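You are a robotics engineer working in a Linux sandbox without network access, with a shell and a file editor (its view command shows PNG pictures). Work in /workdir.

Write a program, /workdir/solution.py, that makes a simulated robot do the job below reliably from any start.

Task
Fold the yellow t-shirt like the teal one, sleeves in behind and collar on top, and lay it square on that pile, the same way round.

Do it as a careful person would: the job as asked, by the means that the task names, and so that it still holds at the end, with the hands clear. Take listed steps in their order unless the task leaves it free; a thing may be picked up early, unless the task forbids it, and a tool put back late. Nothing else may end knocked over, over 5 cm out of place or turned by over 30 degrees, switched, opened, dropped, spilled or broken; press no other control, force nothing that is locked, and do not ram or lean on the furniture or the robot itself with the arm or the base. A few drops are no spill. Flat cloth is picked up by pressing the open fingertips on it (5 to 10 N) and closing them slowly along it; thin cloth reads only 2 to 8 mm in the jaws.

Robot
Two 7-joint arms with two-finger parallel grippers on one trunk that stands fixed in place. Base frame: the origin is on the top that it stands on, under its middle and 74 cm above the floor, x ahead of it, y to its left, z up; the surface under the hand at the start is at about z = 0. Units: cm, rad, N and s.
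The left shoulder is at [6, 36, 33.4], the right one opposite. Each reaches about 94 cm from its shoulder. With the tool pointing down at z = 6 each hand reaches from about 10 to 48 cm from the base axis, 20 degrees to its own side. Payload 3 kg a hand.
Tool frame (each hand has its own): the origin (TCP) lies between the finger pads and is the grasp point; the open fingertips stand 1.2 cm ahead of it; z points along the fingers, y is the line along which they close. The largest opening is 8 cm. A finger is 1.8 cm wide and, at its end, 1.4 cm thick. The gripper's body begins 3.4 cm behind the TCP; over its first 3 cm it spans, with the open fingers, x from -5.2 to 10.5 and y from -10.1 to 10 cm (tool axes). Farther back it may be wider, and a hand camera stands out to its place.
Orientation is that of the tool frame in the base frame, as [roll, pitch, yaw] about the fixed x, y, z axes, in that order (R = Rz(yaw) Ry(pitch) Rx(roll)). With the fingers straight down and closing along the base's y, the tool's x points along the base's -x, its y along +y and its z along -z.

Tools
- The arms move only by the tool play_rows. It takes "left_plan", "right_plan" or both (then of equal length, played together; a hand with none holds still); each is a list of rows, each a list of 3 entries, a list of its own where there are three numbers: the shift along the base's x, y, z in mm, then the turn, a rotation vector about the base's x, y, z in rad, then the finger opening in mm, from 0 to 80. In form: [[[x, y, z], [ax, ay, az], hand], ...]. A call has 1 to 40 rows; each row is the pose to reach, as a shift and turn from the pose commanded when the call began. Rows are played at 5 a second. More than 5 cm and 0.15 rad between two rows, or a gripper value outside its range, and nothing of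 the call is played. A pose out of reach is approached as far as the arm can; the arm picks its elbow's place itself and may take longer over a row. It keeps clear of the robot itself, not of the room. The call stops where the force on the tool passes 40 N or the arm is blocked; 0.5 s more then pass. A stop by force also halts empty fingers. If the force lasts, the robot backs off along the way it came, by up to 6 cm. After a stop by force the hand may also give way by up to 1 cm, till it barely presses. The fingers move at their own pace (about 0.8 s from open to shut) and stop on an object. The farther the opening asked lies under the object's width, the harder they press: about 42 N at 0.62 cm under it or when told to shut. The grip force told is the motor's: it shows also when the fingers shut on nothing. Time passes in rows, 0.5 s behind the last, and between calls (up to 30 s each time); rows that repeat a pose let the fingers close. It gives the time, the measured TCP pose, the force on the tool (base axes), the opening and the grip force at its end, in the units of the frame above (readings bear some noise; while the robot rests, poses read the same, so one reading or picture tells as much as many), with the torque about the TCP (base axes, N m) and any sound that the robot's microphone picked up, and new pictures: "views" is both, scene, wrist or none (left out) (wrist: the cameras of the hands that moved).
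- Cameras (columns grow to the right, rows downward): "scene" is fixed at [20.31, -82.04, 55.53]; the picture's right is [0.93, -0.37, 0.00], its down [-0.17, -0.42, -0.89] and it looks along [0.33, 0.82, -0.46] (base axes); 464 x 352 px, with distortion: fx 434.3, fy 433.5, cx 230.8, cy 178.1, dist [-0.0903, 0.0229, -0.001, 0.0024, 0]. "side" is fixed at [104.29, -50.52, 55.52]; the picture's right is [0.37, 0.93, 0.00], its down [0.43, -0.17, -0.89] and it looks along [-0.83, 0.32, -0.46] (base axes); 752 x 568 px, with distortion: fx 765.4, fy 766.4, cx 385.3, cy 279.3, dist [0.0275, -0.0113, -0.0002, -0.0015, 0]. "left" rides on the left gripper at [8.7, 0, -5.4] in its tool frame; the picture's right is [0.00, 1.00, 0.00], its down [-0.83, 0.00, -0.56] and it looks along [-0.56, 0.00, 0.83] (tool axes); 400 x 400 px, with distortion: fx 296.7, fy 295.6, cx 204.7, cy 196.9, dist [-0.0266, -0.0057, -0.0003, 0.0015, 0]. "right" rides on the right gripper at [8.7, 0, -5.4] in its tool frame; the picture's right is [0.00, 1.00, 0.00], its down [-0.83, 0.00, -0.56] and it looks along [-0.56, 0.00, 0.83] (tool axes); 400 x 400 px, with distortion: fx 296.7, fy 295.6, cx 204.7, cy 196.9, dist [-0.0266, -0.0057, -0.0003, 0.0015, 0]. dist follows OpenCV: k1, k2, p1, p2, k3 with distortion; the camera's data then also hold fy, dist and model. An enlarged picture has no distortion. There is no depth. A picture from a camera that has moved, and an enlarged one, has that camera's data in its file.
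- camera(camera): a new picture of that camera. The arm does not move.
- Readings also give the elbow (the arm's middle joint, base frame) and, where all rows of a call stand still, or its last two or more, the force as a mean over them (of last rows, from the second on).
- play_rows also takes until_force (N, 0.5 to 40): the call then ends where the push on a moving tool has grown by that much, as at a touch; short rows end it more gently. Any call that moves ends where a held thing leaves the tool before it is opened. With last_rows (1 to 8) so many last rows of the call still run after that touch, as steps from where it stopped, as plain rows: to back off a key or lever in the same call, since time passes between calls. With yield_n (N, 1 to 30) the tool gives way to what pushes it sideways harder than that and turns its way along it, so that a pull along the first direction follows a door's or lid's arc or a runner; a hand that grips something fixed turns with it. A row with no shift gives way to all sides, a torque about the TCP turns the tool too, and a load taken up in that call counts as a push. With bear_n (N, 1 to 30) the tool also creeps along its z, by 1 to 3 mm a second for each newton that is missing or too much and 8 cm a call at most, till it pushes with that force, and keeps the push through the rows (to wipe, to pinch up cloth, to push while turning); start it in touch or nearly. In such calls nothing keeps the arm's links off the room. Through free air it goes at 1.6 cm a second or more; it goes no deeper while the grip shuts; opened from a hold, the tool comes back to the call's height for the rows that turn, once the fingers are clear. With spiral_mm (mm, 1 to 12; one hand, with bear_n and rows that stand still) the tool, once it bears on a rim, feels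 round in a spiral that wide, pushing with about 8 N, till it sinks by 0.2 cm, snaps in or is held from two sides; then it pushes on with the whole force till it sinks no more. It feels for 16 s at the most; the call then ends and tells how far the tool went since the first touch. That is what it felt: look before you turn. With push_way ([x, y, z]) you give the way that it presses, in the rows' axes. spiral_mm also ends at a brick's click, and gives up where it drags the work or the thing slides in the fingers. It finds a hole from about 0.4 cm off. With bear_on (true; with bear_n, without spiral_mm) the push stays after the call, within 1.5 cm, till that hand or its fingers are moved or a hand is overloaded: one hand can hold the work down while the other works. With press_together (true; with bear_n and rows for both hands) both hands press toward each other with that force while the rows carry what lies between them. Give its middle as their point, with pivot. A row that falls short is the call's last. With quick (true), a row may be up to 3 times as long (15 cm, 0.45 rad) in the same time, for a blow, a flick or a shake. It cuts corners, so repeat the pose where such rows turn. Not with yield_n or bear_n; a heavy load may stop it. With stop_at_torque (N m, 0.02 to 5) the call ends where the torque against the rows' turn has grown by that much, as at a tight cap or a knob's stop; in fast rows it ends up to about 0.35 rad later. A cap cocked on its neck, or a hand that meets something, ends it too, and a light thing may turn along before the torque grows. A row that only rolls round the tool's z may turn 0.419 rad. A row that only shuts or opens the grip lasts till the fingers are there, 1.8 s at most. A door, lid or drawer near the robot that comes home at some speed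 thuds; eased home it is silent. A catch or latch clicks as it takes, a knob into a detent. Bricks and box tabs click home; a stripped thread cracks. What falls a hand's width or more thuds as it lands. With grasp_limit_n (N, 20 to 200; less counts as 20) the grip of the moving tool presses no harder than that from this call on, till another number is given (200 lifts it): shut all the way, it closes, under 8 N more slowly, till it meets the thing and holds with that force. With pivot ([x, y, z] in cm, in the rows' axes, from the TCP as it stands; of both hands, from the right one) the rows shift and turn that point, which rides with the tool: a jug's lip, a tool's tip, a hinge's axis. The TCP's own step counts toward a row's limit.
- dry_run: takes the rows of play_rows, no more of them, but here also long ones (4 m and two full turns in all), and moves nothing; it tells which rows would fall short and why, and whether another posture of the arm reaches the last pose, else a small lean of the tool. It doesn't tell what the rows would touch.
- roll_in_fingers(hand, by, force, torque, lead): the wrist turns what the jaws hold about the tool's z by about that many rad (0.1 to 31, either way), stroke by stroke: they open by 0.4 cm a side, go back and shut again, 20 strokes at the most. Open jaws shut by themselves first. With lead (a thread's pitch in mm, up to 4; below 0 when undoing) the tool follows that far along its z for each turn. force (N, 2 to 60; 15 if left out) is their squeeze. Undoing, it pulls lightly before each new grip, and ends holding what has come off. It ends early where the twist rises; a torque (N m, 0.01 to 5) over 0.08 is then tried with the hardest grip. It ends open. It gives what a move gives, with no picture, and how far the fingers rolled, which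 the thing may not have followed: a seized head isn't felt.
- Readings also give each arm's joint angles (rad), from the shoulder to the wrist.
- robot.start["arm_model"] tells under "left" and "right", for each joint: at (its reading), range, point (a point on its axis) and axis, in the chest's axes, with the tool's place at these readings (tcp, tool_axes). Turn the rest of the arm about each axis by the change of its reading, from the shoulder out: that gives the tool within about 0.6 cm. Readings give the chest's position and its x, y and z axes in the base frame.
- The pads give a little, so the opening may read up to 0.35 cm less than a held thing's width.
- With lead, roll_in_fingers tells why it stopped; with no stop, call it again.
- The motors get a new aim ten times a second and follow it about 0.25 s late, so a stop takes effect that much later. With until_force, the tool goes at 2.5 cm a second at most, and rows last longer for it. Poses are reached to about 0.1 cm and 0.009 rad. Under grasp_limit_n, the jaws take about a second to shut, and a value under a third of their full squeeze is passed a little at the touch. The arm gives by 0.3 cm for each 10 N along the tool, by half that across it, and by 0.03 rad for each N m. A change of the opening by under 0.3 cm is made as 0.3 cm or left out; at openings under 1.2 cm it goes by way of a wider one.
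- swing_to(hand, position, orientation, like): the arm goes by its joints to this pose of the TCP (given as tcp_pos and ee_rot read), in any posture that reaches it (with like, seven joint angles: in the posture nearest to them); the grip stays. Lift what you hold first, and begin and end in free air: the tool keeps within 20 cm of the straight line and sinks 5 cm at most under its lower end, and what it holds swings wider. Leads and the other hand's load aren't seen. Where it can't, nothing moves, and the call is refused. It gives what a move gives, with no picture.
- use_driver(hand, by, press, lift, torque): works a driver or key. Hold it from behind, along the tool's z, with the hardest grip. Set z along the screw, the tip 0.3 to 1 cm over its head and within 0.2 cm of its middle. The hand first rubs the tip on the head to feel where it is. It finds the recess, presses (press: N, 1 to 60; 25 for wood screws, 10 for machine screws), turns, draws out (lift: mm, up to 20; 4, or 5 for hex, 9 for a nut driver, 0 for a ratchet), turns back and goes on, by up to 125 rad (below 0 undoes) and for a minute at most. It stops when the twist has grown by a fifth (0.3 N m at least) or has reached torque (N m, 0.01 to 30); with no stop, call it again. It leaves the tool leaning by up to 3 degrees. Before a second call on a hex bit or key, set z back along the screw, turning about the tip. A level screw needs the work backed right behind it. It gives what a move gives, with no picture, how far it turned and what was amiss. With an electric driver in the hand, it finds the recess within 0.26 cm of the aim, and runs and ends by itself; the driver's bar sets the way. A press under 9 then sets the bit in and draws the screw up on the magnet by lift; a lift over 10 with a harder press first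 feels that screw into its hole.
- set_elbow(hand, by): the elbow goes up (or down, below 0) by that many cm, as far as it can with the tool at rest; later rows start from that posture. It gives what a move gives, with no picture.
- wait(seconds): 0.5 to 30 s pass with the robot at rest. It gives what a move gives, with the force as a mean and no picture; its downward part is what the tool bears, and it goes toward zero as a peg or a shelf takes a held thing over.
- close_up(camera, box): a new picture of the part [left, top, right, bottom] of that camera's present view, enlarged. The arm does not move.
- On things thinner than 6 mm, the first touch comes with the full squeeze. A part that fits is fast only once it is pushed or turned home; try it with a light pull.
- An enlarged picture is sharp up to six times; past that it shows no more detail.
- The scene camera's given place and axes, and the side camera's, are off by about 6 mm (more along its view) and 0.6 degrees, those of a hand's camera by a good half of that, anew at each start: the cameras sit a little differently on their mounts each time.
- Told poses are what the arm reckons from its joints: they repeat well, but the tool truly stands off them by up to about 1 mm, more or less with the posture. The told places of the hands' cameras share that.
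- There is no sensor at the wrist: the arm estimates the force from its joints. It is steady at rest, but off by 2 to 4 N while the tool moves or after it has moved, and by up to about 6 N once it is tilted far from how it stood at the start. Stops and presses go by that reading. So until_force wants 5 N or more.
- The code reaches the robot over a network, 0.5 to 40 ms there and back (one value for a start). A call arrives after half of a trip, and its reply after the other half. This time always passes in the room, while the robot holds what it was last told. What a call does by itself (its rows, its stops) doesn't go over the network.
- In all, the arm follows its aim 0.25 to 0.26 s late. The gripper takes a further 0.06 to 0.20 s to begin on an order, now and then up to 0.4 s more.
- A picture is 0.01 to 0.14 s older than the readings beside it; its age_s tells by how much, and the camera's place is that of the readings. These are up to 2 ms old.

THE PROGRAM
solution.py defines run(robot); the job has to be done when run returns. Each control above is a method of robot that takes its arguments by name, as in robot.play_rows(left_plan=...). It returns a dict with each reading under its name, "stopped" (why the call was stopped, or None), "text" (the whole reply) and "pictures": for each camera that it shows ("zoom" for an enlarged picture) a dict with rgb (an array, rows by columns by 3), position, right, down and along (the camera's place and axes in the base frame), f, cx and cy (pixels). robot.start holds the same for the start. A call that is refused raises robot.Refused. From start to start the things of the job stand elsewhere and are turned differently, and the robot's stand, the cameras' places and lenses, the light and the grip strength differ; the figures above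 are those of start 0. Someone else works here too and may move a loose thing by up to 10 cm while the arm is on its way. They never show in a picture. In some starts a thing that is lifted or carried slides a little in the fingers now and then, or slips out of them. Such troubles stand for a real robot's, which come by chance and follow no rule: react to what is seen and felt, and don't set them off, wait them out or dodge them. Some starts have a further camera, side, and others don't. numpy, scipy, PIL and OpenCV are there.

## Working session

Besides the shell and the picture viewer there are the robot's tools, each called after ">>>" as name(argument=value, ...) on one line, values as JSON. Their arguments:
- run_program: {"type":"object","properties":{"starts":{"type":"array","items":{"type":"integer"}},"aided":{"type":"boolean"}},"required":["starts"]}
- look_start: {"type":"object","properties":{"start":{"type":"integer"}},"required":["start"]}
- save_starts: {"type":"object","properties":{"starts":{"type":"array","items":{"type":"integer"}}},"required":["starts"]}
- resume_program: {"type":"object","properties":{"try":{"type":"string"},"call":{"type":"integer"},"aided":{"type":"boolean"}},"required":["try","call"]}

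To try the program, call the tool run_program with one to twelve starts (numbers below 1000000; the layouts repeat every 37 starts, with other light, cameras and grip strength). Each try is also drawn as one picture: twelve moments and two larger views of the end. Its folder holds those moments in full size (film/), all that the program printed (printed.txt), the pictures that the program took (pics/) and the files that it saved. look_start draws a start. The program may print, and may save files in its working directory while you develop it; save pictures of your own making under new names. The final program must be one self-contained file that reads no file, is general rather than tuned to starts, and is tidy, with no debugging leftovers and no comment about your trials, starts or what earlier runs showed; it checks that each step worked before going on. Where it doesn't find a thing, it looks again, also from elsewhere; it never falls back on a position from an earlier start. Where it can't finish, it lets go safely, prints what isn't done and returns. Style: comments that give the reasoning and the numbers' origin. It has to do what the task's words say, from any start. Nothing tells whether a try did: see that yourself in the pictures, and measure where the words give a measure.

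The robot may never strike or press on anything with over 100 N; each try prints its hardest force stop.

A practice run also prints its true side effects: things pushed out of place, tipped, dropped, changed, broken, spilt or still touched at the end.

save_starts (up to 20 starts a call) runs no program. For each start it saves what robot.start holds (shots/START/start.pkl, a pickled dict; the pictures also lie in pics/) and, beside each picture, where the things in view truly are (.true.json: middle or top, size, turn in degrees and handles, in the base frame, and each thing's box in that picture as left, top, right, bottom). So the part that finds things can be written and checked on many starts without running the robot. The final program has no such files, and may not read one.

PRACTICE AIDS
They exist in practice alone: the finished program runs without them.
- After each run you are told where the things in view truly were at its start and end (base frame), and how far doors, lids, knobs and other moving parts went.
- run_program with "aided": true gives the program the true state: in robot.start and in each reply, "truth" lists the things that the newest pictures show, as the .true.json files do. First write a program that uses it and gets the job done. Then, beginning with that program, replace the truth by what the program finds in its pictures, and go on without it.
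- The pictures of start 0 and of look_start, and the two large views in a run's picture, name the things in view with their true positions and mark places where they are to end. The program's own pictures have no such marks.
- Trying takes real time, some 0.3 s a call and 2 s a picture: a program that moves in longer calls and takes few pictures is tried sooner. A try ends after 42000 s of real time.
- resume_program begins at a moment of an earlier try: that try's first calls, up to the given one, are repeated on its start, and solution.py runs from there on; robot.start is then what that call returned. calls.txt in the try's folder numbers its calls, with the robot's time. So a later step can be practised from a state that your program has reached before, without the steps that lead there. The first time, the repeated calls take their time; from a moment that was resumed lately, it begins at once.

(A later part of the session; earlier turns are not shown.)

```bash
cd /workdir && cat dev/f_moves.py
```

```text
class Setback(Exception):
    pass


class NoWay(Setback):
    pass


class Lost(Exception):
    pass


def at_speed(stops, speed):
    return [dict(stop, speed=speed) for stop in stops]


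def spaced(stop, more):
    return {h: shifted(stop[h], more / 2 * direction((stop[h] - stop[OTHER[h]])[:2])) for h in HANDS}


def carried(grips, tracks):
    t = np.array([0.08, 0.35, 0.7, 1])
    start, end = np.array([grips[h] for h in HANDS]), np.array([tracks[h][0] for h in HANDS])
    across = [(left - right)[:2] for left, right in (start, end)]
    turns = [np.pi / 2 + wrap(bearing(d) - np.pi / 2) for d in across]
    half = min(length(start[0] - start[1]), length(across[1])) / 2 * unit(turns[0] + t * (turns[1] - turns[0]))
    middle = (np.outer(1 - t, start.mean(0)) + np.outer(t, end.mean(0)))[:, :2]
    z = np.maximum(end[0, 2] * np.array([0.42, 0.8, 1, 1]), start[:, 2].max())
    return {h: np.vstack([grips[h], np.c_[middle + SIDE[h] * half, z], tracks[h]]) for h in HANDS}


class Worker:
    def __init__(self, robot):
        self.arms = Arms(robot)
        self.holding = set()
        self.room = None
        self.empty_pinches = self.alarms = 0
        self.dice = np.random.default_rng(0)

    def move(self, *stops, **options):
        if not self.arms.move(*stops, **options):
            raise Setback(self.arms.reading['stopped'] or 'an arm fell short')
        if any(self.arms.width(h) < 0.08 for h in self.holding):
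            raise Setback('the cloth slipped out of the fingers')

    def swing(self, goal):
        todo = list(goal)
        for _ in range(2):
            todo = [h for h in todo if not self.arms.swing(h, goal[h])]
        if todo and len(goal) == 2:
            first, second = todo[0], OTHER[todo[0]]
            if any(self.arms.swing(second, p) for p in PARKED[second]):
                todo = [h for h in (first, second) if not self.arms.swing(h, goal[h])]
        return todo

    def look(self, target):
        for ahead, apart in ((15, 27), (22, 32), (12, 38)):
            if not self.swing({h: camera_pose(np.array([0.5 * target[0] + ahead, 0.6 * target[1] + apart * SIDE[h], 56]), target) for h in HANDS}):
                break
        return [self.arms.picture(h) for h in HANDS]

    def watch(self, hand, target, height):
        offsets = np.vstack([[0, 0], *(r * unit(np.arange(6) * np.pi / 3) for r in (11, 22))])
        eyes = np.array([(*(target + offset), height) for offset in offsets for _ in range(5)])
        poses = np.array([camera_pose(eye, target, middle_yaw(hand, target) + 0.9 * (k % 5 - 2)) for k, eye in enumerate(eyes)])
        spheres, cost = self.room.arm_cost(hand, poses)
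        theirs = links(OTHER[hand], self.arms.now(OTHER[hand]))[0]
        seen = np.c_[target + np.vstack([[0, 0], 13 * unit(np.arange(6) * np.pi / 3)]), np.zeros(7)]
        sight = np.linspace(eyes[:, None], seen, 8).transpose(1, 0, 2, 3).reshape(len(eyes), -1, 1, 3)
        cost += worry(gaps(spheres, theirs) - 2) + 0.5 * worry((length(sight - theirs) - RADII).min((1, 2)) / 2)
        cost += 0.015 * length(eyes[:, :2] - target) + 0.03 * abs(poses[:, 3] - self.arms.now(hand)[3])
        if not any(self.arms.swing(hand, p) for p in poses[np.argsort(cost)[:8]]):
            raise NoWay('no way to a place to look from')
        return [self.arms.picture(hand)]

    def first_clash(self, room, stops):
        steps, ends = self.arms.steps(stops)
        poses = {h: np.array([step.get(h, self.arms.now(h)) for step in steps]) for h in HANDS}
        meet = gaps(*(links(h, poses[h])[0] for h in HANDS), first=11) < 0
        for hands, bad in [(HANDS, meet)] + [([h], room.headroom(poses[h]) < 0) for h in steps[0]]:
            if bad[2:].any():
                LOG('   clash', hands, 'stop', int(np.searchsorted(ends, 2 + bad[2:].argmax())))
                return hands, int(np.searchsorted(ends, 2 + bad[2:].argmax()))
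        return None

    def ready_poses(self, plan, variety):
        offsets = np.vstack([[0, 0], *(r * unit(np.arange(6) * np.pi / 3) for r in (4, 8))])
        poses, spheres, costs = {}, {}, {}
        for h, first in plan.stops[0].items():
            above = [shifted(backed(first, up), offset) for up in (17, 24) for offset in offsets]
            poses[h] = np.array([self.arms.now(h)] if h in self.holding else above if h in plan.pinching else [first])
            spheres[h], cost = self.room.arm_cost(h, poses[h])
            costs[h] = (cost + worry(links(h, poses[h])[1] - 23) + worry(length(poses[h][:, :2]) - 16)
                        + 0.03 * length(poses[h][:, :3] - first[:3]) + variety * self.dice.random(len(cost)))
        total = costs['left'][:, None] + costs['right'] + worry((gaps(spheres['left'][:, None], spheres['right']) - 3) / 2)
        return {h: poses[h][k] for h, k in zip(HANDS, np.unravel_index(total.argmin(), total.shape)) if h not in self.holding}

    def approach(self, plans, opening):
        swings = 0
        for attempt in range(60):
            plan = min(plans, key=lambda p: p.cost)
            ready, miss = self.ready_poses(plan, 0.15 * swings), None
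            if attempt % 12 == 11 or any(length((self.arms.now(h) - p)[:3]) > 13 or abs((self.arms.now(h) - p)[3]) > 1.1 for h, p in ready.items()):
                swings += 1
                if swings > 8:
                    break
                refused = self.swing(ready)
                miss = refused and (refused, 0)
            stops = [{h: stop[h] for h in plan.moving} for stop in plan.stops]
            hover = {h: backed(p, 9, opening) if h in plan.pinching else p for h, p in stops[0].items()}
            miss = miss or self.first_clash(plan.room, [hover, *stops]) or self.arms.first_miss([hover, *stops])
            if not miss:
                LOG('plan cost', plan.cost, 'extra', plan.extra, 'tries', attempt, 'swings', swings)
                return plan, hover, stops
            for hand, other_plan in itertools.product(miss[0], plans):
                other_plan.shun(hand, [plan.stops[max(miss[1] - back, 0)][hand] for back in (1, 2)])
        raise NoWay('the arms have no way for the next step')

    def take(self, shape, plans, opening=30, thickness=0.0):
        if not plans:
            raise NoWay('no place to take the cloth to')
        plan, hover, stops = self.approach(plans, opening)
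        if plan.pinching:
            self.move(hover, views='wrist')
            moved = any(shape.change(self.arms.reading['pictures'][h], stops[0][h][:2]) > 0.15 * (1 + self.alarms) for h in plan.pinching)
            self.alarms = self.alarms + 1 if moved else 0
            if moved:
                raise Setback('the shirt has been moved')
            low = {h: shifted(changed(p, grip=opening), [0, 0, 0.12 + thickness + 0.5 * length(p[4:6])]) for h, p in stops[0].items() if h in plan.pinching}
            shut = {h: changed(p, grip=0) for h, p in low.items()}
            self.move({h: backed(p, 2.5) for h, p in low.items()}, dict(low, speed=6))
            self.arms.move(low, low, shut, shut, bear_n=7, push_way=[0, 0, -1])
            self.holding |= set(plan.pinching)
            self.empty_pinches = self.empty_pinches + 1 if any(self.arms.width(h) < 0.14 for h in low) else 0
            if self.empty_pinches:
                raise Setback('a pinch caught nothing')
        return stops[1:], plan.note

    def release(self, hands, opening=32):
        self.holding -= set(hands)
        if hands:
            opened = {h: changed(self.arms.now(h), grip=opening) for h in hands}
            self.arms.move(opened, {h: backed(p, 4) for h, p in opened.items()}, {h: backed(p, 12, 80) for h, p in opened.items()})

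    def carry_and_lay(self, stops, feel=0.0, speeds=(23, 22, 11)):
        if feel:
            self.move(*at_speed(stops[:4], speeds[0]))
            self.arms.move(dict(spaced(stops[4], feel), speed=2.5), until_force=6)
            lacking = length((stops[4]['left'] - stops[4]['right'])[:2]) + feel - length((self.arms.now('left') - self.arms.now('right'))[:2])
            LOG('stretch lacking', lacking)
            stops = [spaced(stop, -max(lacking, 0)) for stop in stops]
        else:
            self.move(*at_speed([*stops[:3], stops[4]], speeds[0]))
        LOG.shot(self.arms, 'HANG', 'scene')
        self.move(*at_speed(stops[5:7], speeds[1]), *at_speed(stops[7:], speeds[2]))
        self.release(HANDS)

    def see_pile(self, pics, near):
        flaw, pile = find_pile(pics, near.origin)
        LOG('   pile', flaw, pile and (near.local(pile.origin).round(1).tolist(), round(np.degrees(wrap(pile.angle - near.angle)), 1)))
        if flaw < 0.45:
            self.room.pile = Frame(pile.origin, near.angle + wrap(4 * (pile.angle - near.angle)) / 4)
        return flaw < 0.45

    def watch_pile(self, target):
        hand = min(HANDS, key=lambda h: length(target - BASE[h]))
        self.swing({OTHER[hand]: PARKED[OTHER[hand]][0]})
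        return self.watch(hand, target, 46)

    def push_pile(self, goal, loaded):
        plan, hover, stops = self.approach(push_plans(self.room, goal, loaded), 80)
        hand, = hover
        beside, touch, middle, end = (changed(stop[hand], grip=80) for stop in stops)
        LOG('PUSH', hand, self.room.pile.local(goal.origin), 'lean', length(touch[4:6]), 'yaw', wrap(touch[3] - goal.angle), 'at', self.room.pile.local(touch[:2]))
        self.move(hover, {hand: backed(beside, 4)}, {hand: beside, 'speed': 8}, {hand: touch, 'speed': 5})
        self.arms.move(*at_speed([{hand: middle}, {hand: end}], 9))
        now = self.arms.now(hand)
        self.room.pile = Frame(goal.origin + (now - end)[:2], goal.angle)
        clear = shifted(now, 0.6 * (beside - touch)[:2])
        self.move({hand: clear}, {hand: backed(clear, 12)})

    def move_bare_pile(self, goal):
        for _ in range(3):
            before = self.room.pile.origin
            if length(before - goal.origin) < 2.5:
                return
            self.push_pile(goal, loaded=False)
            expected = self.room.pile
            self.see_pile(self.watch_pile(expected.origin), expected) or self.see_pile(self.look((before + expected.origin) / 2), expected)
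            LOG.truth(LOG.last, 'PUSHED')
```

```bash
cd /workdir && cat dev/g_job.py
```

```text
class Job(Worker):
    def __init__(self, robot):
        super().__init__(robot)
        self.stage, self.centre, self.heading, self.berth = 'open', None, 0.0, None
        self.home = self.waiting = None
        self.known_sites, self.lays, self.tried = {}, [], collections.Counter()
        self.shakes = self.landings = 0

    def sites(self, kind, hand):
        if (kind, hand) not in self.known_sites:
            if kind == 'side':
                lays = side_lays(hand, self.room)
            elif kind in ('shoulders', 'hem'):
                lays = end_lays(hand, kind, {(h, site.frame.sign): site for h in HANDS for site in self.sites('side', h)[::-1]})
            else:
                lays = dict(cone=cone_lays, wide=wide_lays)[kind](hand)
            self.known_sites[kind, hand] = find_sites(self.room, lays, dict(cone=10, side=50).get(kind, 20))
            LOG('sites', kind, hand, [round(float(s.total), 1) for s in self.known_sites[kind, hand][:3]])
        return self.known_sites[kind, hand]

    def survey(self):
        for x, y, z in ((33, 24, 72), (24, 36, 70), (42, 24, 64)):
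            self.swing({h: camera_pose(np.array([x, y * SIDE[h], z]), [x + 7, y * SIDE[h]]) for h in HANDS})
            pics = [self.arms.picture(h) for h in HANDS]
            LOG.truth(LOG.last, 'SURVEY')
            if not self.room:
                flaw, pile = min((find_pile([pic], (35, 28 * SIDE[h])) for h, pic in zip(HANDS, pics)), key=lambda f: f[0])
                if flaw > 0.6:
                    continue
                self.room, self.home, self.waiting = Room(*find_table(pics), pile), pile, pile
                LOG('room', flaw, self.room.edges, pile.origin, round(np.degrees(pile.angle)))
            shape = max((Shape(pics, (35, y), self.cloth_height) for y in (-20, 25)), key=lambda s: s.area)
            if shape.area > 100:
                self.centre = shape.points.mean(0)
                return shape
        raise Lost('the yellow shirt was not found' if self.room else 'the pile was not found')

    def make_room(self, shape):
        rated = []
        for room in waiting_rooms(self.room):
            if room is self.room or shape.inside(way_of(self.home, room.pile)).max() < 0:
                room.docks = find_docks(room, self.home)
                cost = min([site.total for h in HANDS for site in find_sites(room, side_lays(h, room), 12)] + [99])
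                LOG('waiting', self.home.local(room.pile.origin), cost)
                rated.append((cost + 0.4 * (room is not self.room), room))
                if cost < 2.5:
                    break
        room = min(rated, key=lambda r: r[0])[1]
        self.room.docks, self.waiting = room.docks, room.pile
        self.move_bare_pile(self.waiting)

    def cloth_height(self, xy):
        return self.room.height(xy) + dict(strip=1.0, packet=1.7, landed=1.5, home=1.5).get(self.stage, 0.5)

    def see_shirt(self):
        for _ in range(2):
            pics = (self.watch_pile if self.stage == 'home' else self.look)(self.centre)
            LOG.truth(LOG.last, 'LOOK ' + self.stage)
            if self.stage not in ('landed', 'home'):
                known = self.room.pile
                if self.see_pile(pics, known) and length(self.room.pile.origin - known.origin) > 3:
                    self.known_sites = {}
            shape = Shape(pics, self.centre, self.cloth_height)
            if shape.area < 100:
                return self.survey()
            before, self.centre = self.centre, shape.points.mean(0)
            if length(self.centre - before) < 15:
                break
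        LOG('area', round(shape.area), 'print', shape.printed)
        return shape

    def inset(self, usual):
        return usual + 0.4 * min(self.empty_pinches, 3)

    def carry_plan(self, grips, tracks, cost, note, **options):
        tracks = carried(grips, tracks)
        cost += 0.3 * worry(self.room.off_robot(swept({h: track[1:5] for h, track in tracks.items()})).min())
        cost += 0.003 * length(tracks['left'][4] - tracks['left'][1])
        return Plan(self.room, facing(tracks), [h for h in HANDS if h not in self.holding], cost, note, **options)

    def lay_plans(self, options):
        options = [(grips, tracks, site, cost, note) for grips, tracks, site, cost, note in options
                   if direction(grips['left'] - grips['right'])[1] > -0.75 and min(self.room.footing(grips[h][:2]) for h in HANDS if h not in self.holding) > 0.7]
        options.sort(key=lambda o: o[2].total + o[3] + min(reach_cost(o[0]) / 2, 5))
        return [self.carry_plan(grips, {h: self.room.over_pile(site.frame(track)) for h, track in tracks.items()}, site.cost + cost, (site, note), twist_cost=0.4)
                for grips, tracks, site, cost, note in options[:30]]

    def shake_out(self, shape, spot, heading, by_hem=False):
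        plans = []
        for holder in self.holding or HANDS:
            sleeve_hand = OTHER[holder] if by_hem else holder
            later = min([site.total for site in self.sites('wide', sleeve_hand)] + [20])
            for site in self.sites('cone', holder)[:6]:
                high, low = site.frame(site.lay.tracks[holder][:2])
                middle = [middle_yaw(holder, xy) for xy in (spot, high)]
                h0, h1 = middle + wrap(np.array([heading, site.frame.angle + np.pi]) - middle)
                track = [(*spot, h0), (*(spot + 0.15 * (high - spot))[:2], max(24, spot[2]), h0), (*(spot + high)[:2] / 2, 50, (h0 + h1) / 2),
                         (*high[:2], 55, h1), (*low, h1)]
                plans.append(Plan(self.room, {holder: track}, {holder} - self.holding, site.cost + 0.5 * later, (site.frame, sleeve_hand),
                                  (0,) if self.holding else TWISTS[:5] + (np.pi,)))
        stops, (frame, sleeve_hand) = self.take(shape, plans, 28, 0.2)
        self.stage, self.centre = 'open', frame([0, 15])
        self.shakes, self.lays, self.landings, self.tried = self.shakes + 1, [], 0, collections.Counter()
        self.move(*stops)

        holder, = self.holding
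        held = self.arms.now(holder)[:3]
        shape = Shape(self.watch(OTHER[holder], frame([0, 6]), 40), frame([0, 6]), self.cloth_height)
        LOG.truth(LOG.last, 'WATCH cone')
        points = shape.grid.xy[shape.depth > self.inset(1.0)]
        points = points[(length(points - frame([0, 4])) < 20) & (self.room.footing(points) > 1)]
        if not len(points):
            raise Setback('the trailing tip is out of reach')
        grips = {holder: held, OTHER[holder]: self.room.spot(points[length(points - held[:2]).argmax()])}
        stops, (site, _) = self.take(shape, self.lay_plans((grips, site.lay.tracks, site, 0, None) for site in self.sites('wide', sleeve_hand)))
        LOG('WIDE', site.frame.origin, round(np.degrees(site.frame.angle)), site.frame.sign, 'sleeve hand', sleeve_hand, 'laycost', site.lay.cost)
        self.centre = site.frame([0, -15])
        self.carry_and_lay(stops, feel=2.0)

    def shoulder_grip(self, shape, top, x):
        return self.room.spot(top([x, np.clip(shape.extent(top, 1, [x], 1)[0], -5.5, -1) - self.inset(1.3)]))

    def side_options(self, grips, points, top, up, cost):
        for hand in HANDS:
            for site in self.sites('side', hand):
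                flips = site.frame.sign != top.sign
                further = 1 if up != flips else 0 if flips else 2
                yield pair(hand, *grips), pair(hand, *side_tracks(site.lay.drag, points)), site, cost + 1.5 * further, not further

    def lay_on_side(self, shape, tops, corners):
        options = []
        for flaw, collar, hem in find_flat_sides(shape, corners):
            grips = self.shoulder_grip(shape, collar, GRIP_LINE), self.room.spot(hem([GRIP_LINE, -43 + self.inset(1.3)]))
            LOG('  side', collar.sign, 'chord', length(grips[0] - grips[1]), 'inside', shape.inside(grips[0][:2]), 'up', face_up(shape, collar))
            if shape.inside(grips[0][:2]) > 0.8:
                points = SHOULDER, SHOULDER - [0, length(grips[0] - grips[1]) + STRETCH]
                options += self.side_options(grips, points, collar, face_up(shape, collar), 2 * flaw)
        stops, (site, last) = self.take(shape, self.lay_plans(options))
        self.berth, self.centre, self.stage = site.frame, site.frame([-3, -20]), 'side' if last else 'open'
        self.lays.append('side')
        LOG('SIDE berth', site.frame([0, -21.5]), round(np.degrees(site.frame.angle)), site.frame.sign, 'drag', site.lay.drag, 'last', last)
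        self.carry_and_lay(stops)

    def end_options(self, kind, grips, up):
        half = (length((grips[0] - grips[1])[:2]) + STRETCH) / 2
        for hand, flips in itertools.product(HANDS, (False, True)):
            for site in self.sites(kind, hand):
                yield pair(hand, *grips[::-1 if flips else 1]), pair(hand, *end_tracks(kind, half, site.lay.drag)), site, 1.5 * (up == flips), flips

    def lay_by_end(self, shape, kind, options):
        stops, (site, flips) = self.take(shape, self.lay_plans(options if self.lays[-1:] != [kind] else []))
        self.centre = site.frame([0, -21])
        self.lays.append(kind)
        LOG('END LAY', kind, self.centre, round(np.degrees(site.frame.angle)), 'drag', site.lay.drag, 'flips', flips)
        self.carry_and_lay(stops)

    def lay_by_hem(self, shape, tops, corners):
        options = []
        for a, b in itertools.permutations(corners, 2):
            frame = Frame(b.apex, bearing(a.apex - b.apex) + np.pi / 2)
            if abs(length(a.apex - b.apex) - 32.6) < 2 and all(frame.axes[1] @ sum(c.edges) > 0.7 and abs(c.edges @ frame.axes[0]).max() > 0.95 for c in (a, b)):
                options += self.end_options('hem', [self.room.spot(c.apex + self.inset(1.3) * sum(c.edges)) for c in (a, b)], shape.printed > 15)
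        self.lay_by_end(shape, 'hem', options)

    def lay_by_shoulders(self, shape, tops, corners):
        options = []
        for _, top in tops[:1]:
            top = Frame(top.origin, top.angle)
            xs = np.arange(SHOULDER_X, 7, -0.5)
            seam = np.interp(xs, *HALF_OUTLINE[:8].T)
            flat = [xs[(shape.inside(top(np.c_[way * (xs + 1), seam - 1.8])) > 0.3) & (shape.extent(top, 1, way * xs, 1) < seam + 2.5)] * way for way in (1, -1)]
            LOG('  shoulders', [x[:1] for x in flat], 'up', face_up(shape, top))
            if all(len(x) for x in flat):
                options += self.end_options('shoulders', [self.shoulder_grip(shape, top, x[0]) for x in flat], face_up(shape, top))
        self.lay_by_end(shape, 'shoulders', options)

    def open_out(self, shape):
        tops = find_tops(shape)
        corners = [c for c in shape.corners() if c.flaw < 0.8 and shape.area > 550 and all(length(c.apex - top(CUFF)) > 11 for _, top in tops)]
        LOG('tops', [(round(f, 2), t.sign) for f, t in tops], 'corners', [(round(float(c.flaw), 2), c.apex.round(1).tolist()) for c in shape.corners()[:4]])
        for lay in (self.lay_on_side, self.lay_by_hem, self.lay_by_shoulders) if len(self.lays) < 6 else ():
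            attempt = lay.__name__, len(self.lays)
            if self.tried[attempt] < 3:
                self.tried[attempt] += 1
                try:
                    return lay(shape, tops, corners)
                except NoWay as why:
                    LOG('NoWay', lay.__name__, why)
        lobes = shape.lobes()
        if not self.shakes:
            lobes = sorted((lobe for lobe in lobes[1:] if lobe[0] > 0.8 * lobes[1][0]), key=lambda lobe: length(lobe[1] - lobes[0][1])) + lobes
        grips = [(top(CUFF), bearing(top([0, -25]) - top(CUFF)), False) for flaw, top in tops if flaw < 0.37]
        grips += [(c.apex + self.inset(1.3) * sum(c.edges), bearing(sum(c.edges)), True) for c in corners]
        grips += [(spot + self.inset(0) * unit(heading), heading, False) for _, spot, heading in lobes]
        grips = [grip for grip in grips if self.room.footing(grip[0]) > 1.2]
        skip = self.tried['shake'] // 2 % max(len(grips), 1)
        self.tried['shake'] += 1
        for spot, heading, by_hem in (grips[skip:] + grips[:skip])[:4]:
            try:
                LOG('CONE', spot, 'by hem', by_hem)
                return self.shake_out(shape, self.room.spot(spot), heading, by_hem)
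            except NoWay:
                if self.holding:
                    raise
        raise Setback('no part of the shirt is in reach')

    def fold(self, shape, tracks, opening, thickness, speed):
        stops, _ = self.take(shape, [Plan(self.room, facing(pair(hand, *tracks)), twist_cost=0.3) for hand in HANDS], opening, thickness)
        self.move(*at_speed(stops, speed))
        self.release(HANDS)

    def fold_far_side(self, shape):
        far = [top for flaw, top in find_tops(shape) if top.sign != self.berth.sign and flaw < 0.45]
        if not far or face_up(shape, far[0]):
            return False
        flaw, frame = fit(shape, FLAT_SIDE, far[0])
        near = -shape.extent(frame, 0, np.arange(-39, -5, 3), -1)
        bottom = shape.extent(frame, 1, np.arange(-6, 14, 3), -1)
        cuff = shape.tip(far[0](CUFF), frame.axes[0] + 0.25 * frame.axes[1], 3.5, self.room, self.inset(0.9))
        hem = shape.tip(frame(HEM_CORNER), frame.axes[0] - frame.axes[1], 6, self.room, self.inset(1.0))
        side = shape.extent(frame, 0, np.arange(-39, -20, 3), 1)
        worst = max(abs(near - FOLD).max(), abs(bottom + 43.3).max(), abs(side - 16.5).max())
        LOG('half-laid flaw', flaw, 'worst', worst, 'near', near.round(1), 'bottom', bottom.round(1), 'far', side.round(1))
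        if cuff is None or hem is None or worst > 1.5 + 0.3 * (self.lays.count('side') - 1):
            return False
        tracks = []
        for spot, edge, end_z in ((cuff, near[-4:].mean(), 3.5), (hem, near[:4].mean(), 3.0)):
            (x, y), z = frame.local(spot), self.room.spot(spot)[2]
            fold = FOLD + 0.7 + 0.6 * (FOLD - edge)
            tracks.append(frame(arc((x, y), (2 * fold - x - 0.5 * (z - 1.5), y), z, end_z)))
        self.fold(shape, tracks, 28, 0, 14)
        self.stage, self.centre, self.heading = 'strip', frame([0, -21]), frame.angle
        return True

    def fold_in_half(self, shape):
        frame = squared(shape, self.heading)
        frame = Frame(frame([0, shape.extent(frame, 1, [0], 1)[0] + 1.3]), frame.angle)
        flaw, collar = fit(shape, COLLAR, frame)
        edges = np.array([way * shape.extent(frame, 0, np.arange(-40, -5, 3), way) for way in (1, -1)])
        bottom = shape.extent(frame, 1, (1, -1) * (edges[:, 0] - 1.8), -1)
        LOG('strip collar', flaw, frame.local(collar.origin), wrap(collar.angle - frame.angle), 'edges', edges.round(1), 'bottom', bottom)
        if flaw > 0.4 or abs(frame.local(collar.origin)[0]) > 2 or abs(edges - FOLD).max() > 2.5 or abs(bottom + 43).max() > 4:
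            return False
        tracks = []
        for way, edge, y in zip((1, -1), edges[:, 0], bottom + self.inset(1.1)):
            track = arc((way * (edge - self.inset(0.8)), y), (way * (edges[:, 0].mean() - 0.8), -50.3 - y), 1.5, 4.2)
            tracks.append(frame(track + np.outer([0, 1, 1, 1, 0.6], [way * SPREAD, 0, 0])))
        self.fold(shape, tracks, 36, 0.15, 16)
        self.stage, self.centre = 'packet', frame([0, -11])
        return True

    def measure_packet(self, shape):
        frame = squared(shape, self.heading)
        local = frame.local(shape.outline)
        size = np.ptp(local, axis=0)
        frame = Frame(frame([0, local[:, 1].min() + size[1] / 2]), frame.angle)
        ys = np.linspace(2.5 - size[1] / 2, size[1] / 2 - 4.5, 7)
        LOG('packet size', size, 'right', shape.extent(frame, 0, ys, 1).round(1), 'left', shape.extent(frame, 0, ys, -1).round(1),
            'fold', shape.extent(frame, 1, np.arange(-7.5, 8, 2.5), -1).round(1), 'top', shape.extent(frame, 1, np.arange(-7.5, 8, 2.5), 1).round(1))
        return frame, size

    def land(self, shape, frame, size, flips):
        y = shape.extent(frame, 1, [-6.5, 6.5], -1).mean() + self.inset(1.3)
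        ways = np.array([1, -1] if flips else [-1, 1])
        xs = np.array([shape.extent(frame, 0, [y + 1], way)[0] - way * self.inset(1.0) for way in ways])
        grips = pair(corner_hand(self.room), *(self.room.spot(frame([x, y])) for x in xs))
        tracks = landing(self.room, (xs + ways * SPREAD / 2) * ways * [-1, 1], y, size[1] / 2 - y)
        stops, _ = self.take(shape, [self.carry_plan(grips, tracks, 0, None, twist_cost=0.5)], 38, 0.5)
        LOG('TRANSFER flips', flips)
        self.stage, self.centre, self.heading = 'landed', self.room.pile.origin, self.room.pile.angle
        self.landings += 1
        self.carry_and_lay(stops, speeds=(17, 14, 10))

    def transfer(self, shape):
        frame, size = self.measure_packet(shape)
        if abs(size - 2 * PILE_HALF).max() > 3.5:
            return False
        dock = self.room.docks[docking_costs(self.room, shape.outline).argmin()][1]
        if not self.tried['docking'] and length(self.room.pile.origin - dock.origin) > 3:
            self.tried['docking'] += 1
            self.move_bare_pile(dock)
        else:
            self.land(shape, frame, size, flips=True)
        return True

    def misplacement(self, shape):
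        frame, size = self.measure_packet(shape)
        both = Shape(shape.pics, frame.origin, PILE_TOP + 0.5, lambda rgb: is_teal(rgb) | is_shirt(rgb))
        pile = Frame(frame.origin, self.room.pile.angle)
        own, whole = (np.percentile(pile.local(s.outline), (2, 98), axis=0) for s in (shape, both))
        pile = Frame(pile(whole.sum(0) - own.mean(0)), pile.angle)
        off = abs(np.percentile(pile.local(shape.outline), (1, 99), axis=0) - [-PILE_HALF, PILE_HALF]).max()
        ys = np.linspace(2.5 - size[1] / 2, size[1] / 2 - 3, 9)
        sides = np.array([way * shape.extent(frame, 0, ys, way) for way in (1, -1)])
        jut = (sides.max(1) - np.median(sides, 1)).max()
        LOG('LANDED pile shift', self.room.pile.local(pile.origin), 'offset', pile.local(frame.origin), 'turn', np.degrees(wrap(frame.angle - pile.angle)), 'off', off, 'jut', jut)
        self.room.pile = pile
        return frame, size, max(off / 2.5, jut / 1.5, abs(size - 2 * PILE_HALF).max() / 2.5)

    def check_landing(self, shape):
        frame, size, fault = self.misplacement(shape)
        if fault > 3 or not face_up(shape, Frame(frame([0, size[1] / 2]), frame.angle)):
            return False
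        if fault < 0.85 + 0.05 * self.landings:
            self.stage = 'home'
            return self.bring_home(shape)
        if self.landings >= 3:
            return False
        self.land(shape, frame, size, flips=False)
        return True

    def bring_home(self, shape):
        if self.tried['push']:
            self.fault = self.misplacement(shape)[2]
        if length(self.room.pile.origin - self.home.origin) < 2.5:
            self.stage = 'done'
        else:
            self.tried['push'] += 1
            self.push_pile(self.home, loaded=True)
            self.centre = self.room.pile.origin
        return True

    def recover(self):
        self.holding = {h for h in self.holding if self.arms.width(h) > 0.08}
        high = [h for h in self.holding if self.arms.now(h)[2] > 16]
        keeper = max(high, key=lambda h: self.room.free(self.arms.now(h)[:2]), default=None)
        self.release([h for h in HANDS if h != keeper and (self.arms.grip[h] < 50 or self.arms.now(h)[2] < 12)])
        if keeper:
            now = self.arms.now(keeper)
            self.shake_out(None, now[:3], now[3])

    def step(self, shape):
        steps = dict(side=self.fold_far_side, strip=self.fold_in_half, packet=self.transfer, landed=self.check_landing, home=self.bring_home)
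        if self.stage != 'open':
            self.tried[self.stage, len(self.lays)] += 1
            if self.tried[self.stage, len(self.lays)] < 7 and steps[self.stage](shape):
                return
        if self.stage == 'home' or self.arms.reading['time_s'] > TIME['open']:
            raise Lost('out of tries')
        self.stage = 'open'
        if length(self.room.pile.origin - self.waiting.origin) > 9 and self.tried['clearing'] < 2:
            self.tried['clearing'] += 1
            return self.push_pile(self.waiting, loaded=True)
        self.open_out(shape)

    def run(self):
        shape, setbacks = self.survey(), 0
        while self.stage != 'done' and self.arms.reading['time_s'] < TIME.get(self.stage, 999) and setbacks < 12:
            try:
                if shape is None:
                    self.recover()
                elif not self.room.docks:
                    self.make_room(shape)
                    if self.waiting is self.home:
                        continue
                else:
                    self.step(shape)
                shape = self.stage == 'done' or self.see_shirt()
            except Setback as why:
                LOG('SETBACK', why)
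                setbacks, shape = setbacks + 1, None
        LOG('END', self.stage)
        self.release(list(self.holding))
```

```bash
cd /workdir && cat dev/e_see.py dev/x11.py; cat build.sh
```

```text
def is_print(rgb, saturation=0.3):
    h, s, v = hsv(rgb)
    return ((h < 20) | (h > 345) | ((h > 74) & (h < 150))) & (s > saturation) & (v > 0.1)


def is_shirt(rgb):
    return is_yellow(rgb) | is_print(rgb, 0.55)


def unhidden(pic):
    v, u = np.indices(pic['rgb'].shape[:2])
    return ((v - pic['cy']) / pic['f'] < 0.24) | (abs(u - pic['cx']) / pic['f'] < 0.3)


def signed_distance(mask):
    return np.where(mask, ndimage.distance_transform_edt(mask) - 0.5, 0.5 - ndimage.distance_transform_edt(~mask))


class Shape:
    def __init__(self, pics, centre, z, test=is_shirt):
        self.grid = grid = Grid(centre, 45, 0.25)
        self.pics, self.z = pics, z(grid.xy) if callable(z) else np.full((grid.n, grid.n), z)
        depths = []
        for pic in pics:
            vote = grid.sample(pic, np.where(test(pic['rgb']), 1, -1) * unhidden(pic), self.z)
            seen = abs(vote) > 1e-3
            if (vote > 0).any():
                nearest = ndimage.distance_transform_edt(~seen, return_distances=False, return_indices=True)
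                blob = ndimage.binary_fill_holes(ndimage.binary_opening(vote[tuple(nearest)] > 0, iterations=2))
                depths.append(np.where(ndimage.binary_closing(seen), signed_distance(blob) * grid.step, np.nan))
        low, high = (how.reduce(depths + [np.full_like(self.z, np.nan)]) for how in (np.fmin, np.fmax))
        both = np.nan_to_num(low + np.minimum(high - low, 0.8) / 2, nan=-1)
        self.mask = ndimage.binary_fill_holes(largest(ndimage.gaussian_filter(both, 1) > 0))
        self.points = grid.xy[self.mask]
        self.area = len(self.points) * grid.step ** 2
        self.depth = signed_distance(self.mask) * grid.step
        self.printed = ((self.depth > 2) & (sum(grid.sample(p, is_print(p['rgb']), self.z) for p in pics) > 0.5)).sum() * grid.step ** 2
        self.outline = np.zeros((0, 2))
        if self.area:
            ring = max(cv2.findContours(self.mask.astype(np.uint8), cv2.RETR_EXTERNAL, cv2.CHAIN_APPROX_NONE)[0], key=len)
            ring = ndimage.gaussian_filter1d(grid.origin + grid.step * ring[:, 0, ::-1], 1.0, axis=0, mode='wrap')
            self.outline = along_edges(ring if cv2.contourArea(ring.astype(np.float32), True) > 0 else ring[::-1], 0.25)

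    def inside(self, xy):
        return self.grid.read(self.depth, np.asarray(xy, float))

    def raised(self, xy):
        return np.concatenate([xy, self.grid.read(self.z, xy)[..., None]], -1)

    def extent(self, frame, axis, ats, way):
        local = frame.local(self.points)
        return np.array([way * (way * local[abs(local[:, 1 - axis] - at) < 0.4, axis]).max(initial=-99) for at in ats])

    def tip(self, near, way, reach, room, inset=1.15):
        points = self.grid.xy[(self.depth > inset) & (length(self.grid.xy - near) < reach)]
        points = points[room.footing(points) > 1]
        return points[np.argmax(points @ way)] if len(points) else None

    def change(self, pic, spot):
        near = Grid(spot, 7, 0.5)
        rows = np.indices(pic['rgb'].shape[:2])[0]
        vote = near.sample(pic, np.where(is_shirt(pic['rgb']), 1, -1) * ((rows - pic['cy']) / pic['f'] < 0.22), self.raised(near.xy)[..., 2])
        depth = self.inside(near.xy)
        gone, come = (((sign * depth > 1.5) & (sign * vote < -0.5)).mean() for sign in (1, -1))
        LOG('   still', gone, come)
        return max(gone, come / 2)

    def lobes(self):
        core = self.depth > min(4.5, 0.8 * self.depth.max())
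        beyond, nearest = ndimage.distance_transform_edt(~core, return_indices=True)
        beyond = beyond * self.grid.step * (self.depth > 1.1)
        found = []
        for _ in range(6):
            index = np.unravel_index(beyond.argmax(), beyond.shape)
            spot = self.grid.xy[index]
            found.append((beyond[index], spot, bearing(self.grid.xy[tuple(nearest[:, index[0], index[1]])] - spot)))
            beyond[length(self.grid.xy - spot) < 6] = 0
        return found

    def corners(self):
        ring, found = self.outline, []
        arm = np.arange(6, 45)
        for i in range(len(ring)):
            lines = []
            for part in (ring[(i + arm) % len(ring)], ring[(i - arm) % len(ring)]):
                middle = part.mean(0)
                spread, axes = np.linalg.eigh(np.cov((part - middle).T))
                lines.append((middle, axes[:, 1] * np.sign(axes[:, 1] @ (middle - ring[i])), np.sqrt(abs(spread[0]))))
            (p, u, rough_u), (q, v, rough_v) = lines
            angle = np.arccos(np.clip(u @ v, -1, 1))
            if not 0.95 < angle < 2.0 or self.inside(ring[i] + 3 * (u + v)) < 1:
                continue
            apex = p + u * np.linalg.solve(np.c_[u, -v], q - p)[0]
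            found.append(Corner(rough_u + rough_v + 0.3 * length(apex - ring[i]) + 0.6 * abs(angle - 1.5), apex, (u, v)))
        best = []
        for corner in sorted(found, key=lambda c: c.flaw):
            if all(length(corner.apex - other.apex) > 6 for other in best):
                best.append(corner)
        return best


Corner = collections.namedtuple('Corner', 'flaw apex edges')
OUTLINE = along_edges(mirrored(HALF_OUTLINE), 0.6)
FLAT_SIDE = OUTLINE[OUTLINE[:, 0] > -6.5]
TOP_EDGE = FLAT_SIDE[(FLAT_SIDE[:, 1] > -8) | (FLAT_SIDE[:, 0] > 19)]
COLLAR = OUTLINE[(abs(OUTLINE[:, 0]) < 8.3) & (OUTLINE[:, 1] > -5)]
NECKLINE = along_edges(np.array([(-2, -6.8), (0, -7.2), (2, -6.8), (3.7, -5.7), (5, -4)]), 0.3)


def misfit(misses):
    return float(np.sqrt(np.mean(np.minimum(np.square(misses), 1.44))))


def fit(shape, points, frame):
    def misses(p):
        depth = shape.inside(Frame(p[:2], p[2] / 20, frame.sign)(points))
        return depth - np.clip(np.median(depth), -0.7, 0.7)
    found = optimize.least_squares(misses, [*frame.origin, 20 * frame.angle], loss='cauchy', f_scale=0.6, max_nfev=40)
    return misfit(found.fun), Frame(found.x[:2], found.x[2] / 20, frame.sign)


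def find_folded(shape):
    middle, _, degrees = cv2.minAreaRect(shape.outline.astype(np.float32))
    return sorted((fit(shape, PILE_OUTLINE, Frame(middle, np.radians(degrees + 90 * k))) for k in range(4)), key=lambda f: f[0])


def find_pile(pics, near):
    shape = Shape(pics, near, PILE_TOP - 0.4, is_teal)
    return find_folded(shape)[0] if shape.area > 300 else (np.inf, None)


def find_tops(shape):
    ring, found = shape.outline, []
    cuff, collar = HALF_OUTLINE[7], HALF_OUTLINE[3]
    for sign in (1, -1):
        other = np.roll(ring, -93 * sign, 0)
        angles = np.pi / 2 + bearing(other - ring) - bearing((collar - cuff) * [sign, 1])
        frames = [Frame(p - Frame((0, 0), a, sign)((cuff + collar) / 2), a, sign) for p, a in zip((ring + other)[::2] / 2, angles[::2])]
        rough = np.minimum(abs(shape.inside([f(TOP_EDGE) for f in frames])), 2.5).mean(1)
        minima = np.flatnonzero(rough == ndimage.minimum_filter1d(rough, 11, mode='wrap'))
        for i in minima[np.argsort(rough[minima])[:3]]:
            flaw, frame = fit(shape, TOP_EDGE, frames[i])
            collar_flaw, own = fit(shape, COLLAR, frame)
            if flaw < 0.37:
                found.append((flaw, frame))
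            elif flaw < 0.56 and collar_flaw < 0.23 and length(own.origin - frame.origin) < 2:
                found.append((flaw, own))
    return sorted(found, key=lambda f: f[0])


def neckline_contrast(shape, frame):
    normal = direction(np.gradient(NECKLINE, axis=0)) @ [[0, 1], [-1, 0]]
    shifts = patch(np.arange(-1.2, 1.3, 0.2), np.arange(-1, 1.1, 0.2))[:, None]
    best = 0
    for pic in shape.pics:
        light = np.log(cv2.GaussianBlur(pic['rgb'].astype(np.float32).sum(-1), (0, 0), 0.6) + 1)
        outer, seam, inner = (cv2.remap(light, *project(pic, shape.raised(frame(NECKLINE + shifts + d * normal))), cv2.INTER_LINEAR) for d in (-0.55, 0, 0.55))
        dark = ndimage.uniform_filter1d(np.minimum(outer, inner) - seam, 5, axis=1)
        best = max(best, np.percentile(dark, 30, axis=1).max())
    return best


def face_up(shape, frame):
    return shape.printed > 1.5 or neckline_contrast(shape, frame) > 0.025


def hem_frame(corner, across, along):
    sign = np.sign(wrap(bearing(across) - bearing(along)))
    turned = Frame((0, 0), bearing(along + unit(bearing(across) - sign * np.pi / 2)), sign)
    return Frame(corner.apex - turned(HALF_OUTLINE[10]), turned.angle, sign)


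def find_flat_sides(shape, corners):
    for corner in corners:
        for across, along in itertools.permutations(corner.edges):
            hem = hem_frame(corner, across, along)
            fits = [fit(shape, COLLAR, Frame(hem([x, 0]), hem.angle, hem.sign)) for x in (-3, 0, 3)]
            for flaw, collar in sorted(fits, key=lambda f: f[0]):
                x, y = hem.local(collar.origin)
                LOG('   flat?', corner.apex, flaw, x, y, wrap(collar.angle - hem.angle)) if abs(x) < 8 and abs(y) < 8 else None
                if flaw < 0.3 and -4 < x < 2.5 and abs(y) < 3 and abs(wrap(collar.angle - hem.angle)) < 0.3:
                    yield flaw + 0.1 * abs(x), collar, hem
                    break


def squared(shape, heading):
    middle, _, degrees = cv2.minAreaRect(shape.outline.astype(np.float32))
    frame = Frame(middle, min(np.radians(degrees + 90 * np.arange(4)), key=lambda a: abs(wrap(a - heading))))
    reach = np.ptp(frame.local(shape.outline)[:, 1]) / 2
    ys = np.linspace(2.5 - reach, reach - 5, 10)
    slope, shift = np.polyfit(ys, (shape.extent(frame, 0, ys, 1) + shape.extent(frame, 0, ys, -1)) / 2, 1)
    return Frame(frame([shift, 0]), frame.angle - np.arctan(slope))


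def run(robot):
    global STRETCH, SHOULDER_X, SPREAD, TIME, PRESS, DRAW_SPEED, LAND_DRAG
    k = STARTS.index(START) if START in STARTS else START
    STRETCH = 0.7
    SHOULDER_X = 11
    SPREAD = 0.6
    PRESS = 0.5
    DRAW_SPEED = 8
    TIME = dict(open=260, side=300, strip=330, packet=380, landed=430, home=480)
    try:
        Job(robot).run()
    except Exception:
        import traceback
        LOG('FAILED', traceback.format_exc()[-900:])


STARTS = [3, 4, 12, 0, 9, 11, 21, 30, 15, 1, 5, 8]
#!/bin/sh
cd /workdir; cat dev/a_core.py dev/log.py dev/b_arms.py dev/c_plan.py dev/d_shirt.py dev/e_see.py dev/f_moves.py dev/g_job.py > solution.py
for f in "$@"; do cat dev/$f.py >> solution.py; done
```

```bash
cd /workdir && for s in 4 30 11; do echo "=== $s"; grep -v -E '^     \||PICS|TRUTH|   dry|   clash|still|flat\?|^sites|swing refused|no place to take|TEALW' runs/022_start$s/log.txt | sed -E 's/ e[0-9]+ q\[[^]]*\]//; s/real=[0-9]+ //' | sed -n '8,70p' | cut -c1-190; done
```

```text
=== 4
docks [(1.4, [3.0, 17.0]), (1.6, [4.0, 21.0]), (1.7, [0.0, 17.0]), (1.8, [3.0, 13.0])]
waiting [0.0, 0.0] 0.95
m7 t=41.3 rows=swing r:[16.4, -65.9, 16.4, -2.3, 0.4, 0.4] F[1.9, -0.1, -2.2] w1.04  
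plan cost 0.52 extra 0.0 tries 0 swings 1
PUSH right [3.4, 17.0] lean 0.67 yaw -3.14 at [0.18, -12.93]
m8 t=43.9 rows=10 r:[17.0, -56.7, 2.4, -2.3, 0.3, 0.6] F[-1.4, -3.3, -3.4] w8.0  
m9 t=45.6 rows=10 r:[23.0, -52.5, 2.7, -2.3, 0.3, 0.5] F[0.7, -1.0, -2.2] w8.0 ERR10.1  stopped in row 6 (right hand): the force on the tool passed its limit at 40 N (the readings are from a
m10 t=47.6 rows=4 r:[18.4, -59.9, 12.5, -2.3, 0.3, 0.5] F[-0.8, 0.6, -2.4] w8.0  
m11 t=50.1 rows=swing r:[32.7, -47.0, 36.6, -1.3, -0.2, 0.6] F[0.2, -2.2, -3.6] w8.0  
   pile 0.14 ([-2.7, -0.1], np.float64(8.6))
PUSHED TEAL [29.7, -41.3, 3.1] -35.0
m12 t=52.2 rows=swing r:[17.8, -60.0, 16.0, -2.3, 0.3, 0.6] F[0.9, -1.8, -2.3] w8.0  
plan cost 0.62 extra 0.0 tries 0 swings 1
PUSH right [6.05, 9.31] lean 0.62 yaw -3.14 at [0.08, -12.89]
m13 t=55.0 rows=11 r:[22.3, -52.0, 2.4, -2.3, 0.3, 0.5] F[-2.1, -3.9, -2.7] w8.0  
m14 t=56.1 rows=6 r:[24.9, -50.4, 2.5, -2.3, 0.3, 0.5] F[0.1, -0.8, -1.6] w8.0 ERR7.3  stopped in row 4 (right hand): the force on the tool passed its limit at 40 N (the readings are from af
m15 t=57.6 rows=4 r:[20.9, -58.0, 12.3, -2.3, 0.3, 0.5] F[0.1, -1.1, -2.0] w8.0  
m16 t=59.3 rows=swing r:[35.0, -44.6, 36.7, -1.2, -0.2, 0.5] F[-0.5, -3.2, -2.1] w8.0  
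   pile 0.12 ([-3.1, 0.1], np.float64(14.0))
PUSHED TEAL [31.6, -38.8, 3.1] -30.0
m17 t=62.3 rows=swing r:[36.6, -45.5, 42.0, 0.5, 0.0, -0.0] F[-0.5, -0.5, -2.9] w8.0  
m18 t=65.6 rows=swing l:[25.3, -22.6, 19.4, -0.7, 0.0, -0.0] F[0.3, 0.8, 0.3] w8.0  
m19 t=70.8 rows=swing l:[26.6, -27.1, 19.1, -3.9, 0.1, -0.1] F[0.5, -0.7, -0.6] w8.0  
m20 t=75.6 rows=swing l:[25.2, -22.6, 19.4, -0.7, -0.0, 0.0] F[0.4, -0.8, -0.6] w8.0  
m21 t=80.5 rows=swing l:[22.6, -20.2, 19.1, -3.9, 0.1, -0.1] F[-1.1, -0.3, -1.1] w8.0  
m22 t=85.2 rows=swing l:[25.3, -22.6, 19.4, -0.7, -0.0, -0.0] F[0.1, 0.3, -1.5] w8.0  
FAILED Traceback (most recent call last):
  File "solution.py", line 1439, in run
    job.move_bare_pile(dock)
    ~~~~~~~~~~~~~~~~~~^^^^^^
  File "solution.py", line 1050, in move_bare_pile
    self.push_pile(goal, loaded=False)
    ~~~~~~~~~~~~~~^^^^^^^^^^^^^^^^^^^^
  File "solution.py", line 1034, in push_pile
    plan, hover, stops = self.approach(push_plans(self.room, goal, loaded), 80)
                         ~~~~~~~~~~~~~^^^^^^^^^^^^^^^^^^^^^^^^^^^^^^^^^^^^^^^^^
  File "solution.py", line 980, in approach
    raise NoWay('the arms have no way for the next step')
<run_path>.NoWay: the arms have no way for the next step

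=== 30
docks [(1.3, [3.0, 17.0]), (1.4, [4.0, 21.0]), (1.6, [-0.0, 21.0]), (1.7, [0.0, 17.0])]
waiting [0.0, 0.0] 2.03
m7 t=36.5 rows=swing r:[11.5, -66.0, 17.7, -2.4, 0.3, 0.3] F[2.9, 0.2, 1.1] w7.96  
plan cost 0.44 extra 0.04 tries 0 swings 1
PUSH right [3.4, 17.0] lean 0.53 yaw -3.14 at [0.18, -12.76]
m8 t=39.1 rows=10 r:[15.2, -59.1, 2.5, -2.4, 0.3, 0.5] F[1.3, 2.2, 0.0] w7.96  
m9 t=41.3 rows=10 r:[25.3, -52.8, 2.7, -2.4, 0.2, 0.4] F[1.5, 1.9, 2.3] w7.96 ERR5.6  stopped in row 9 (right hand): the force on the tool passed its limit at 40 N (the readings are from aft
m10 t=43.4 rows=4 r:[21.7, -58.9, 13.6, -2.4, 0.2, 0.4] F[0.6, 1.9, 0.4] w7.96  
m11 t=46.1 rows=swing r:[35.5, -48.1, 36.7, -1.3, -0.2, 0.6] F[0.9, 2.6, 0.3] w7.96  
   pile 0.12 ([-2.5, 0.9], np.float64(16.2))
PUSHED TEAL [32.8, -41.5, 3.1] -31.0
m12 t=49.3 rows=swing r:[36.5, -45.5, 42.0, 0.5, 0.0, 0.0] F[2.3, -0.1, 1.9] w7.96  
m13 t=52.7 rows=swing l:[28.3, -28.0, 19.2, -0.8, -0.0, 0.2] F[0.7, -1.5, -0.1] w7.99  
m14 t=58.2 rows=swing l:[29.1, -29.5, 19.1, -4.0, 0.1, -0.1] F[1.1, -0.7, -0.2] w7.99  
m15 t=63.6 rows=swing l:[28.4, -28.0, 19.2, -0.8, -0.0, 0.2] F[0.9, -0.9, -0.4] w7.99  
FAILED Traceback (most recent call last):
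  File "solution.py", line 1439, in run
    job.move_bare_pile(dock)
    ~~~~~~~~~~~~~~~~~~^^^^^^
  File "solution.py", line 1050, in move_bare_pile
    self.push_pile(goal, loaded=False)
    ~~~~~~~~~~~~~~^^^^^^^^^^^^^^^^^^^^
  File "solution.py", line 1034, in push_pile
    plan, hover, stops = self.approach(push_plans(self.room, goal, loaded), 80)
                         ~~~~~~~~~~~~~^^^^^^^^^^^^^^^^^^^^^^^^^^^^^^^^^^^^^^^^^
  File "solution.py", line 980, in approach
    raise NoWay('the arms have no way for the next step')
<run_path>.NoWay: the arms have no way for the next step

=== 11
docks [(1.7, [3.0, 17.0]), (1.7, [3.0, 13.0]), (2.2, [4.0, 21.0]), (2.5, [2.0, 9.0])]
waiting [0.0, 0.0] 1.02
m7 t=35.6 rows=swing r:[18.0, -64.7, 16.4, -2.4, 0.4, 0.4] F[0.1, 0.4, -1.5] w8.0  
plan cost 0.91 extra 0.33 tries 0 swings 1
PUSH right [3.4, 17.0] lean 0.65 yaw -3.14 at [3.49, -12.9]
m8 t=38.1 rows=10 r:[19.1, -56.0, 2.4, -2.4, 0.3, 0.6] F[0.8, 0.7, -1.3] w8.0  
m9 t=39.5 rows=10 r:[23.6, -53.2, 2.5, -2.4, 0.3, 0.5] F[0.4, -0.2, -0.5] w7.98 ERR12.2  stopped in row 5 (right hand): the force on the tool passed its limit at 40 N (the readings are from 
m10 t=41.6 rows=4 r:[18.8, -60.4, 12.3, -2.4, 0.3, 0.5] F[0.4, 0.6, -0.4] w8.0  
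m11 t=43.4 rows=swing r:[31.6, -45.6, 36.7, -1.2, -0.2, 0.6] F[-0.8, -1.2, -0.9] w8.0  
   pile 0.13 ([-2.1, -0.2], np.float64(10.3))
PUSHED TEAL [28.7, -40.4, 3.1] -36.0
m12 t=46.0 rows=swing r:[19.2, -60.5, 16.2, -2.4, 0.3, 0.5] F[0.1, 0.1, -0.7] w8.0  
plan cost 0.93 extra 0.33 tries 0 swings 1
PUSH right [6.4, 11.24] lean 0.61 yaw -3.14 at [3.36, -12.88]
m13 t=48.7 rows=11 r:[23.9, -53.0, 2.4, -2.4, 0.3, 0.5] F[0.4, -4.3, 5.2] w8.0  
m14 t=49.7 rows=8 r:[24.9, -52.4, 2.5, -2.4, 0.3, 0.5] F[0.5, -0.6, -1.1] w8.0 ERR10.6  stopped in row 3 (right hand): the force on the tool passed its limit at 40 N (the readings are from a
m15 t=51.8 rows=4 r:[20.7, -60.0, 12.4, -2.4, 0.3, 0.5] F[-0.9, 0.5, -0.9] w8.0  
m16 t=54.2 rows=swing r:[33.0, -44.8, 36.6, -1.2, -0.2, 0.6] F[0.3, -0.5, -1.7] w8.0  
   pile 0.14 ([-2.4, -0.3], np.float64(11.3))
PUSHED TEAL [29.6, -39.3, 3.1] -35.0
m17 t=57.0 rows=swing r:[20.7, -59.5, 16.2, -2.4, 0.3, 0.5] F[1.2, 0.3, 0.0] w8.0  
plan cost 0.94 extra 0.33 tries 0 swings 1
PUSH right [6.31, 9.68] lean 0.6 yaw -3.14 at [3.35, -12.87]
m18 t=59.8 rows=11 r:[25.1, -52.0, 2.5, -2.4, 0.3, 0.5] F[-1.7, -1.8, 2.3] w8.0  
m19 t=60.6 rows=6 r:[25.7, -51.5, 2.5, -2.4, 0.3, 0.5] F[0.1, -0.4, 0.6] w8.0 ERR9.5  stopped in row 2 (right hand): the force on the tool passed its limit at 40 N (the readings are from aft
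m20 t=62.0 rows=4 r:[21.3, -59.0, 12.4, -2.4, 0.3, 0.5] F[0.4, 0.5, -0.5] w8.0  
m21 t=63.9 rows=swing r:[34.0, -43.8, 36.7, -1.2, -0.2, 0.5] F[-0.5, -0.7, -1.9] w8.0  
   pile 0.14 ([-2.6, -0.3], np.float64(12.1))
PUSHED TEAL [30.3, -38.3, 3.1] -34.0
m22 t=66.9 rows=swing r:[40.2, -27.0, 17.8, 0.8, -0.3, -0.3] F[0.0, 1.2, -0.6] w8.0  
plan cost 0.36 extra 0.04 tries 0 swings 1
PUSH right [-0.52, -7.53] lean 0.45 yaw 0.0 at [0.11, 12.68]
m23 t=69.5 rows=10 r:[37.4, -27.9, 2.4, 0.8, -0.3, -0.3] F[-0.1, 1.2, -1.8] w8.0  
m24 t=71.2 rows=6 r:[34.8, -35.3, 2.7, 0.8, -0.3, -0.3] F[1.5, 4.4, 7.5] w8.0  
m25 t=72.7 rows=4 r:[39.5, -30.3, 13.3, 0.8, -0.3, -0.3] F[-0.5, 1.5, -1.4] w8.0  
m26 t=74.7 rows=swing r:[29.6, -42.8, 36.6, 0.4, -0.5, -0.2] F[-1.1, 0.3, 0.5] w8.0  
   pile 0.11 ([0.0, -0.2], np.float64(-1.8))
PUSHED TEAL [25.8, -44.2, 3.1] -48.0
END [-0.02, -0.09]
```

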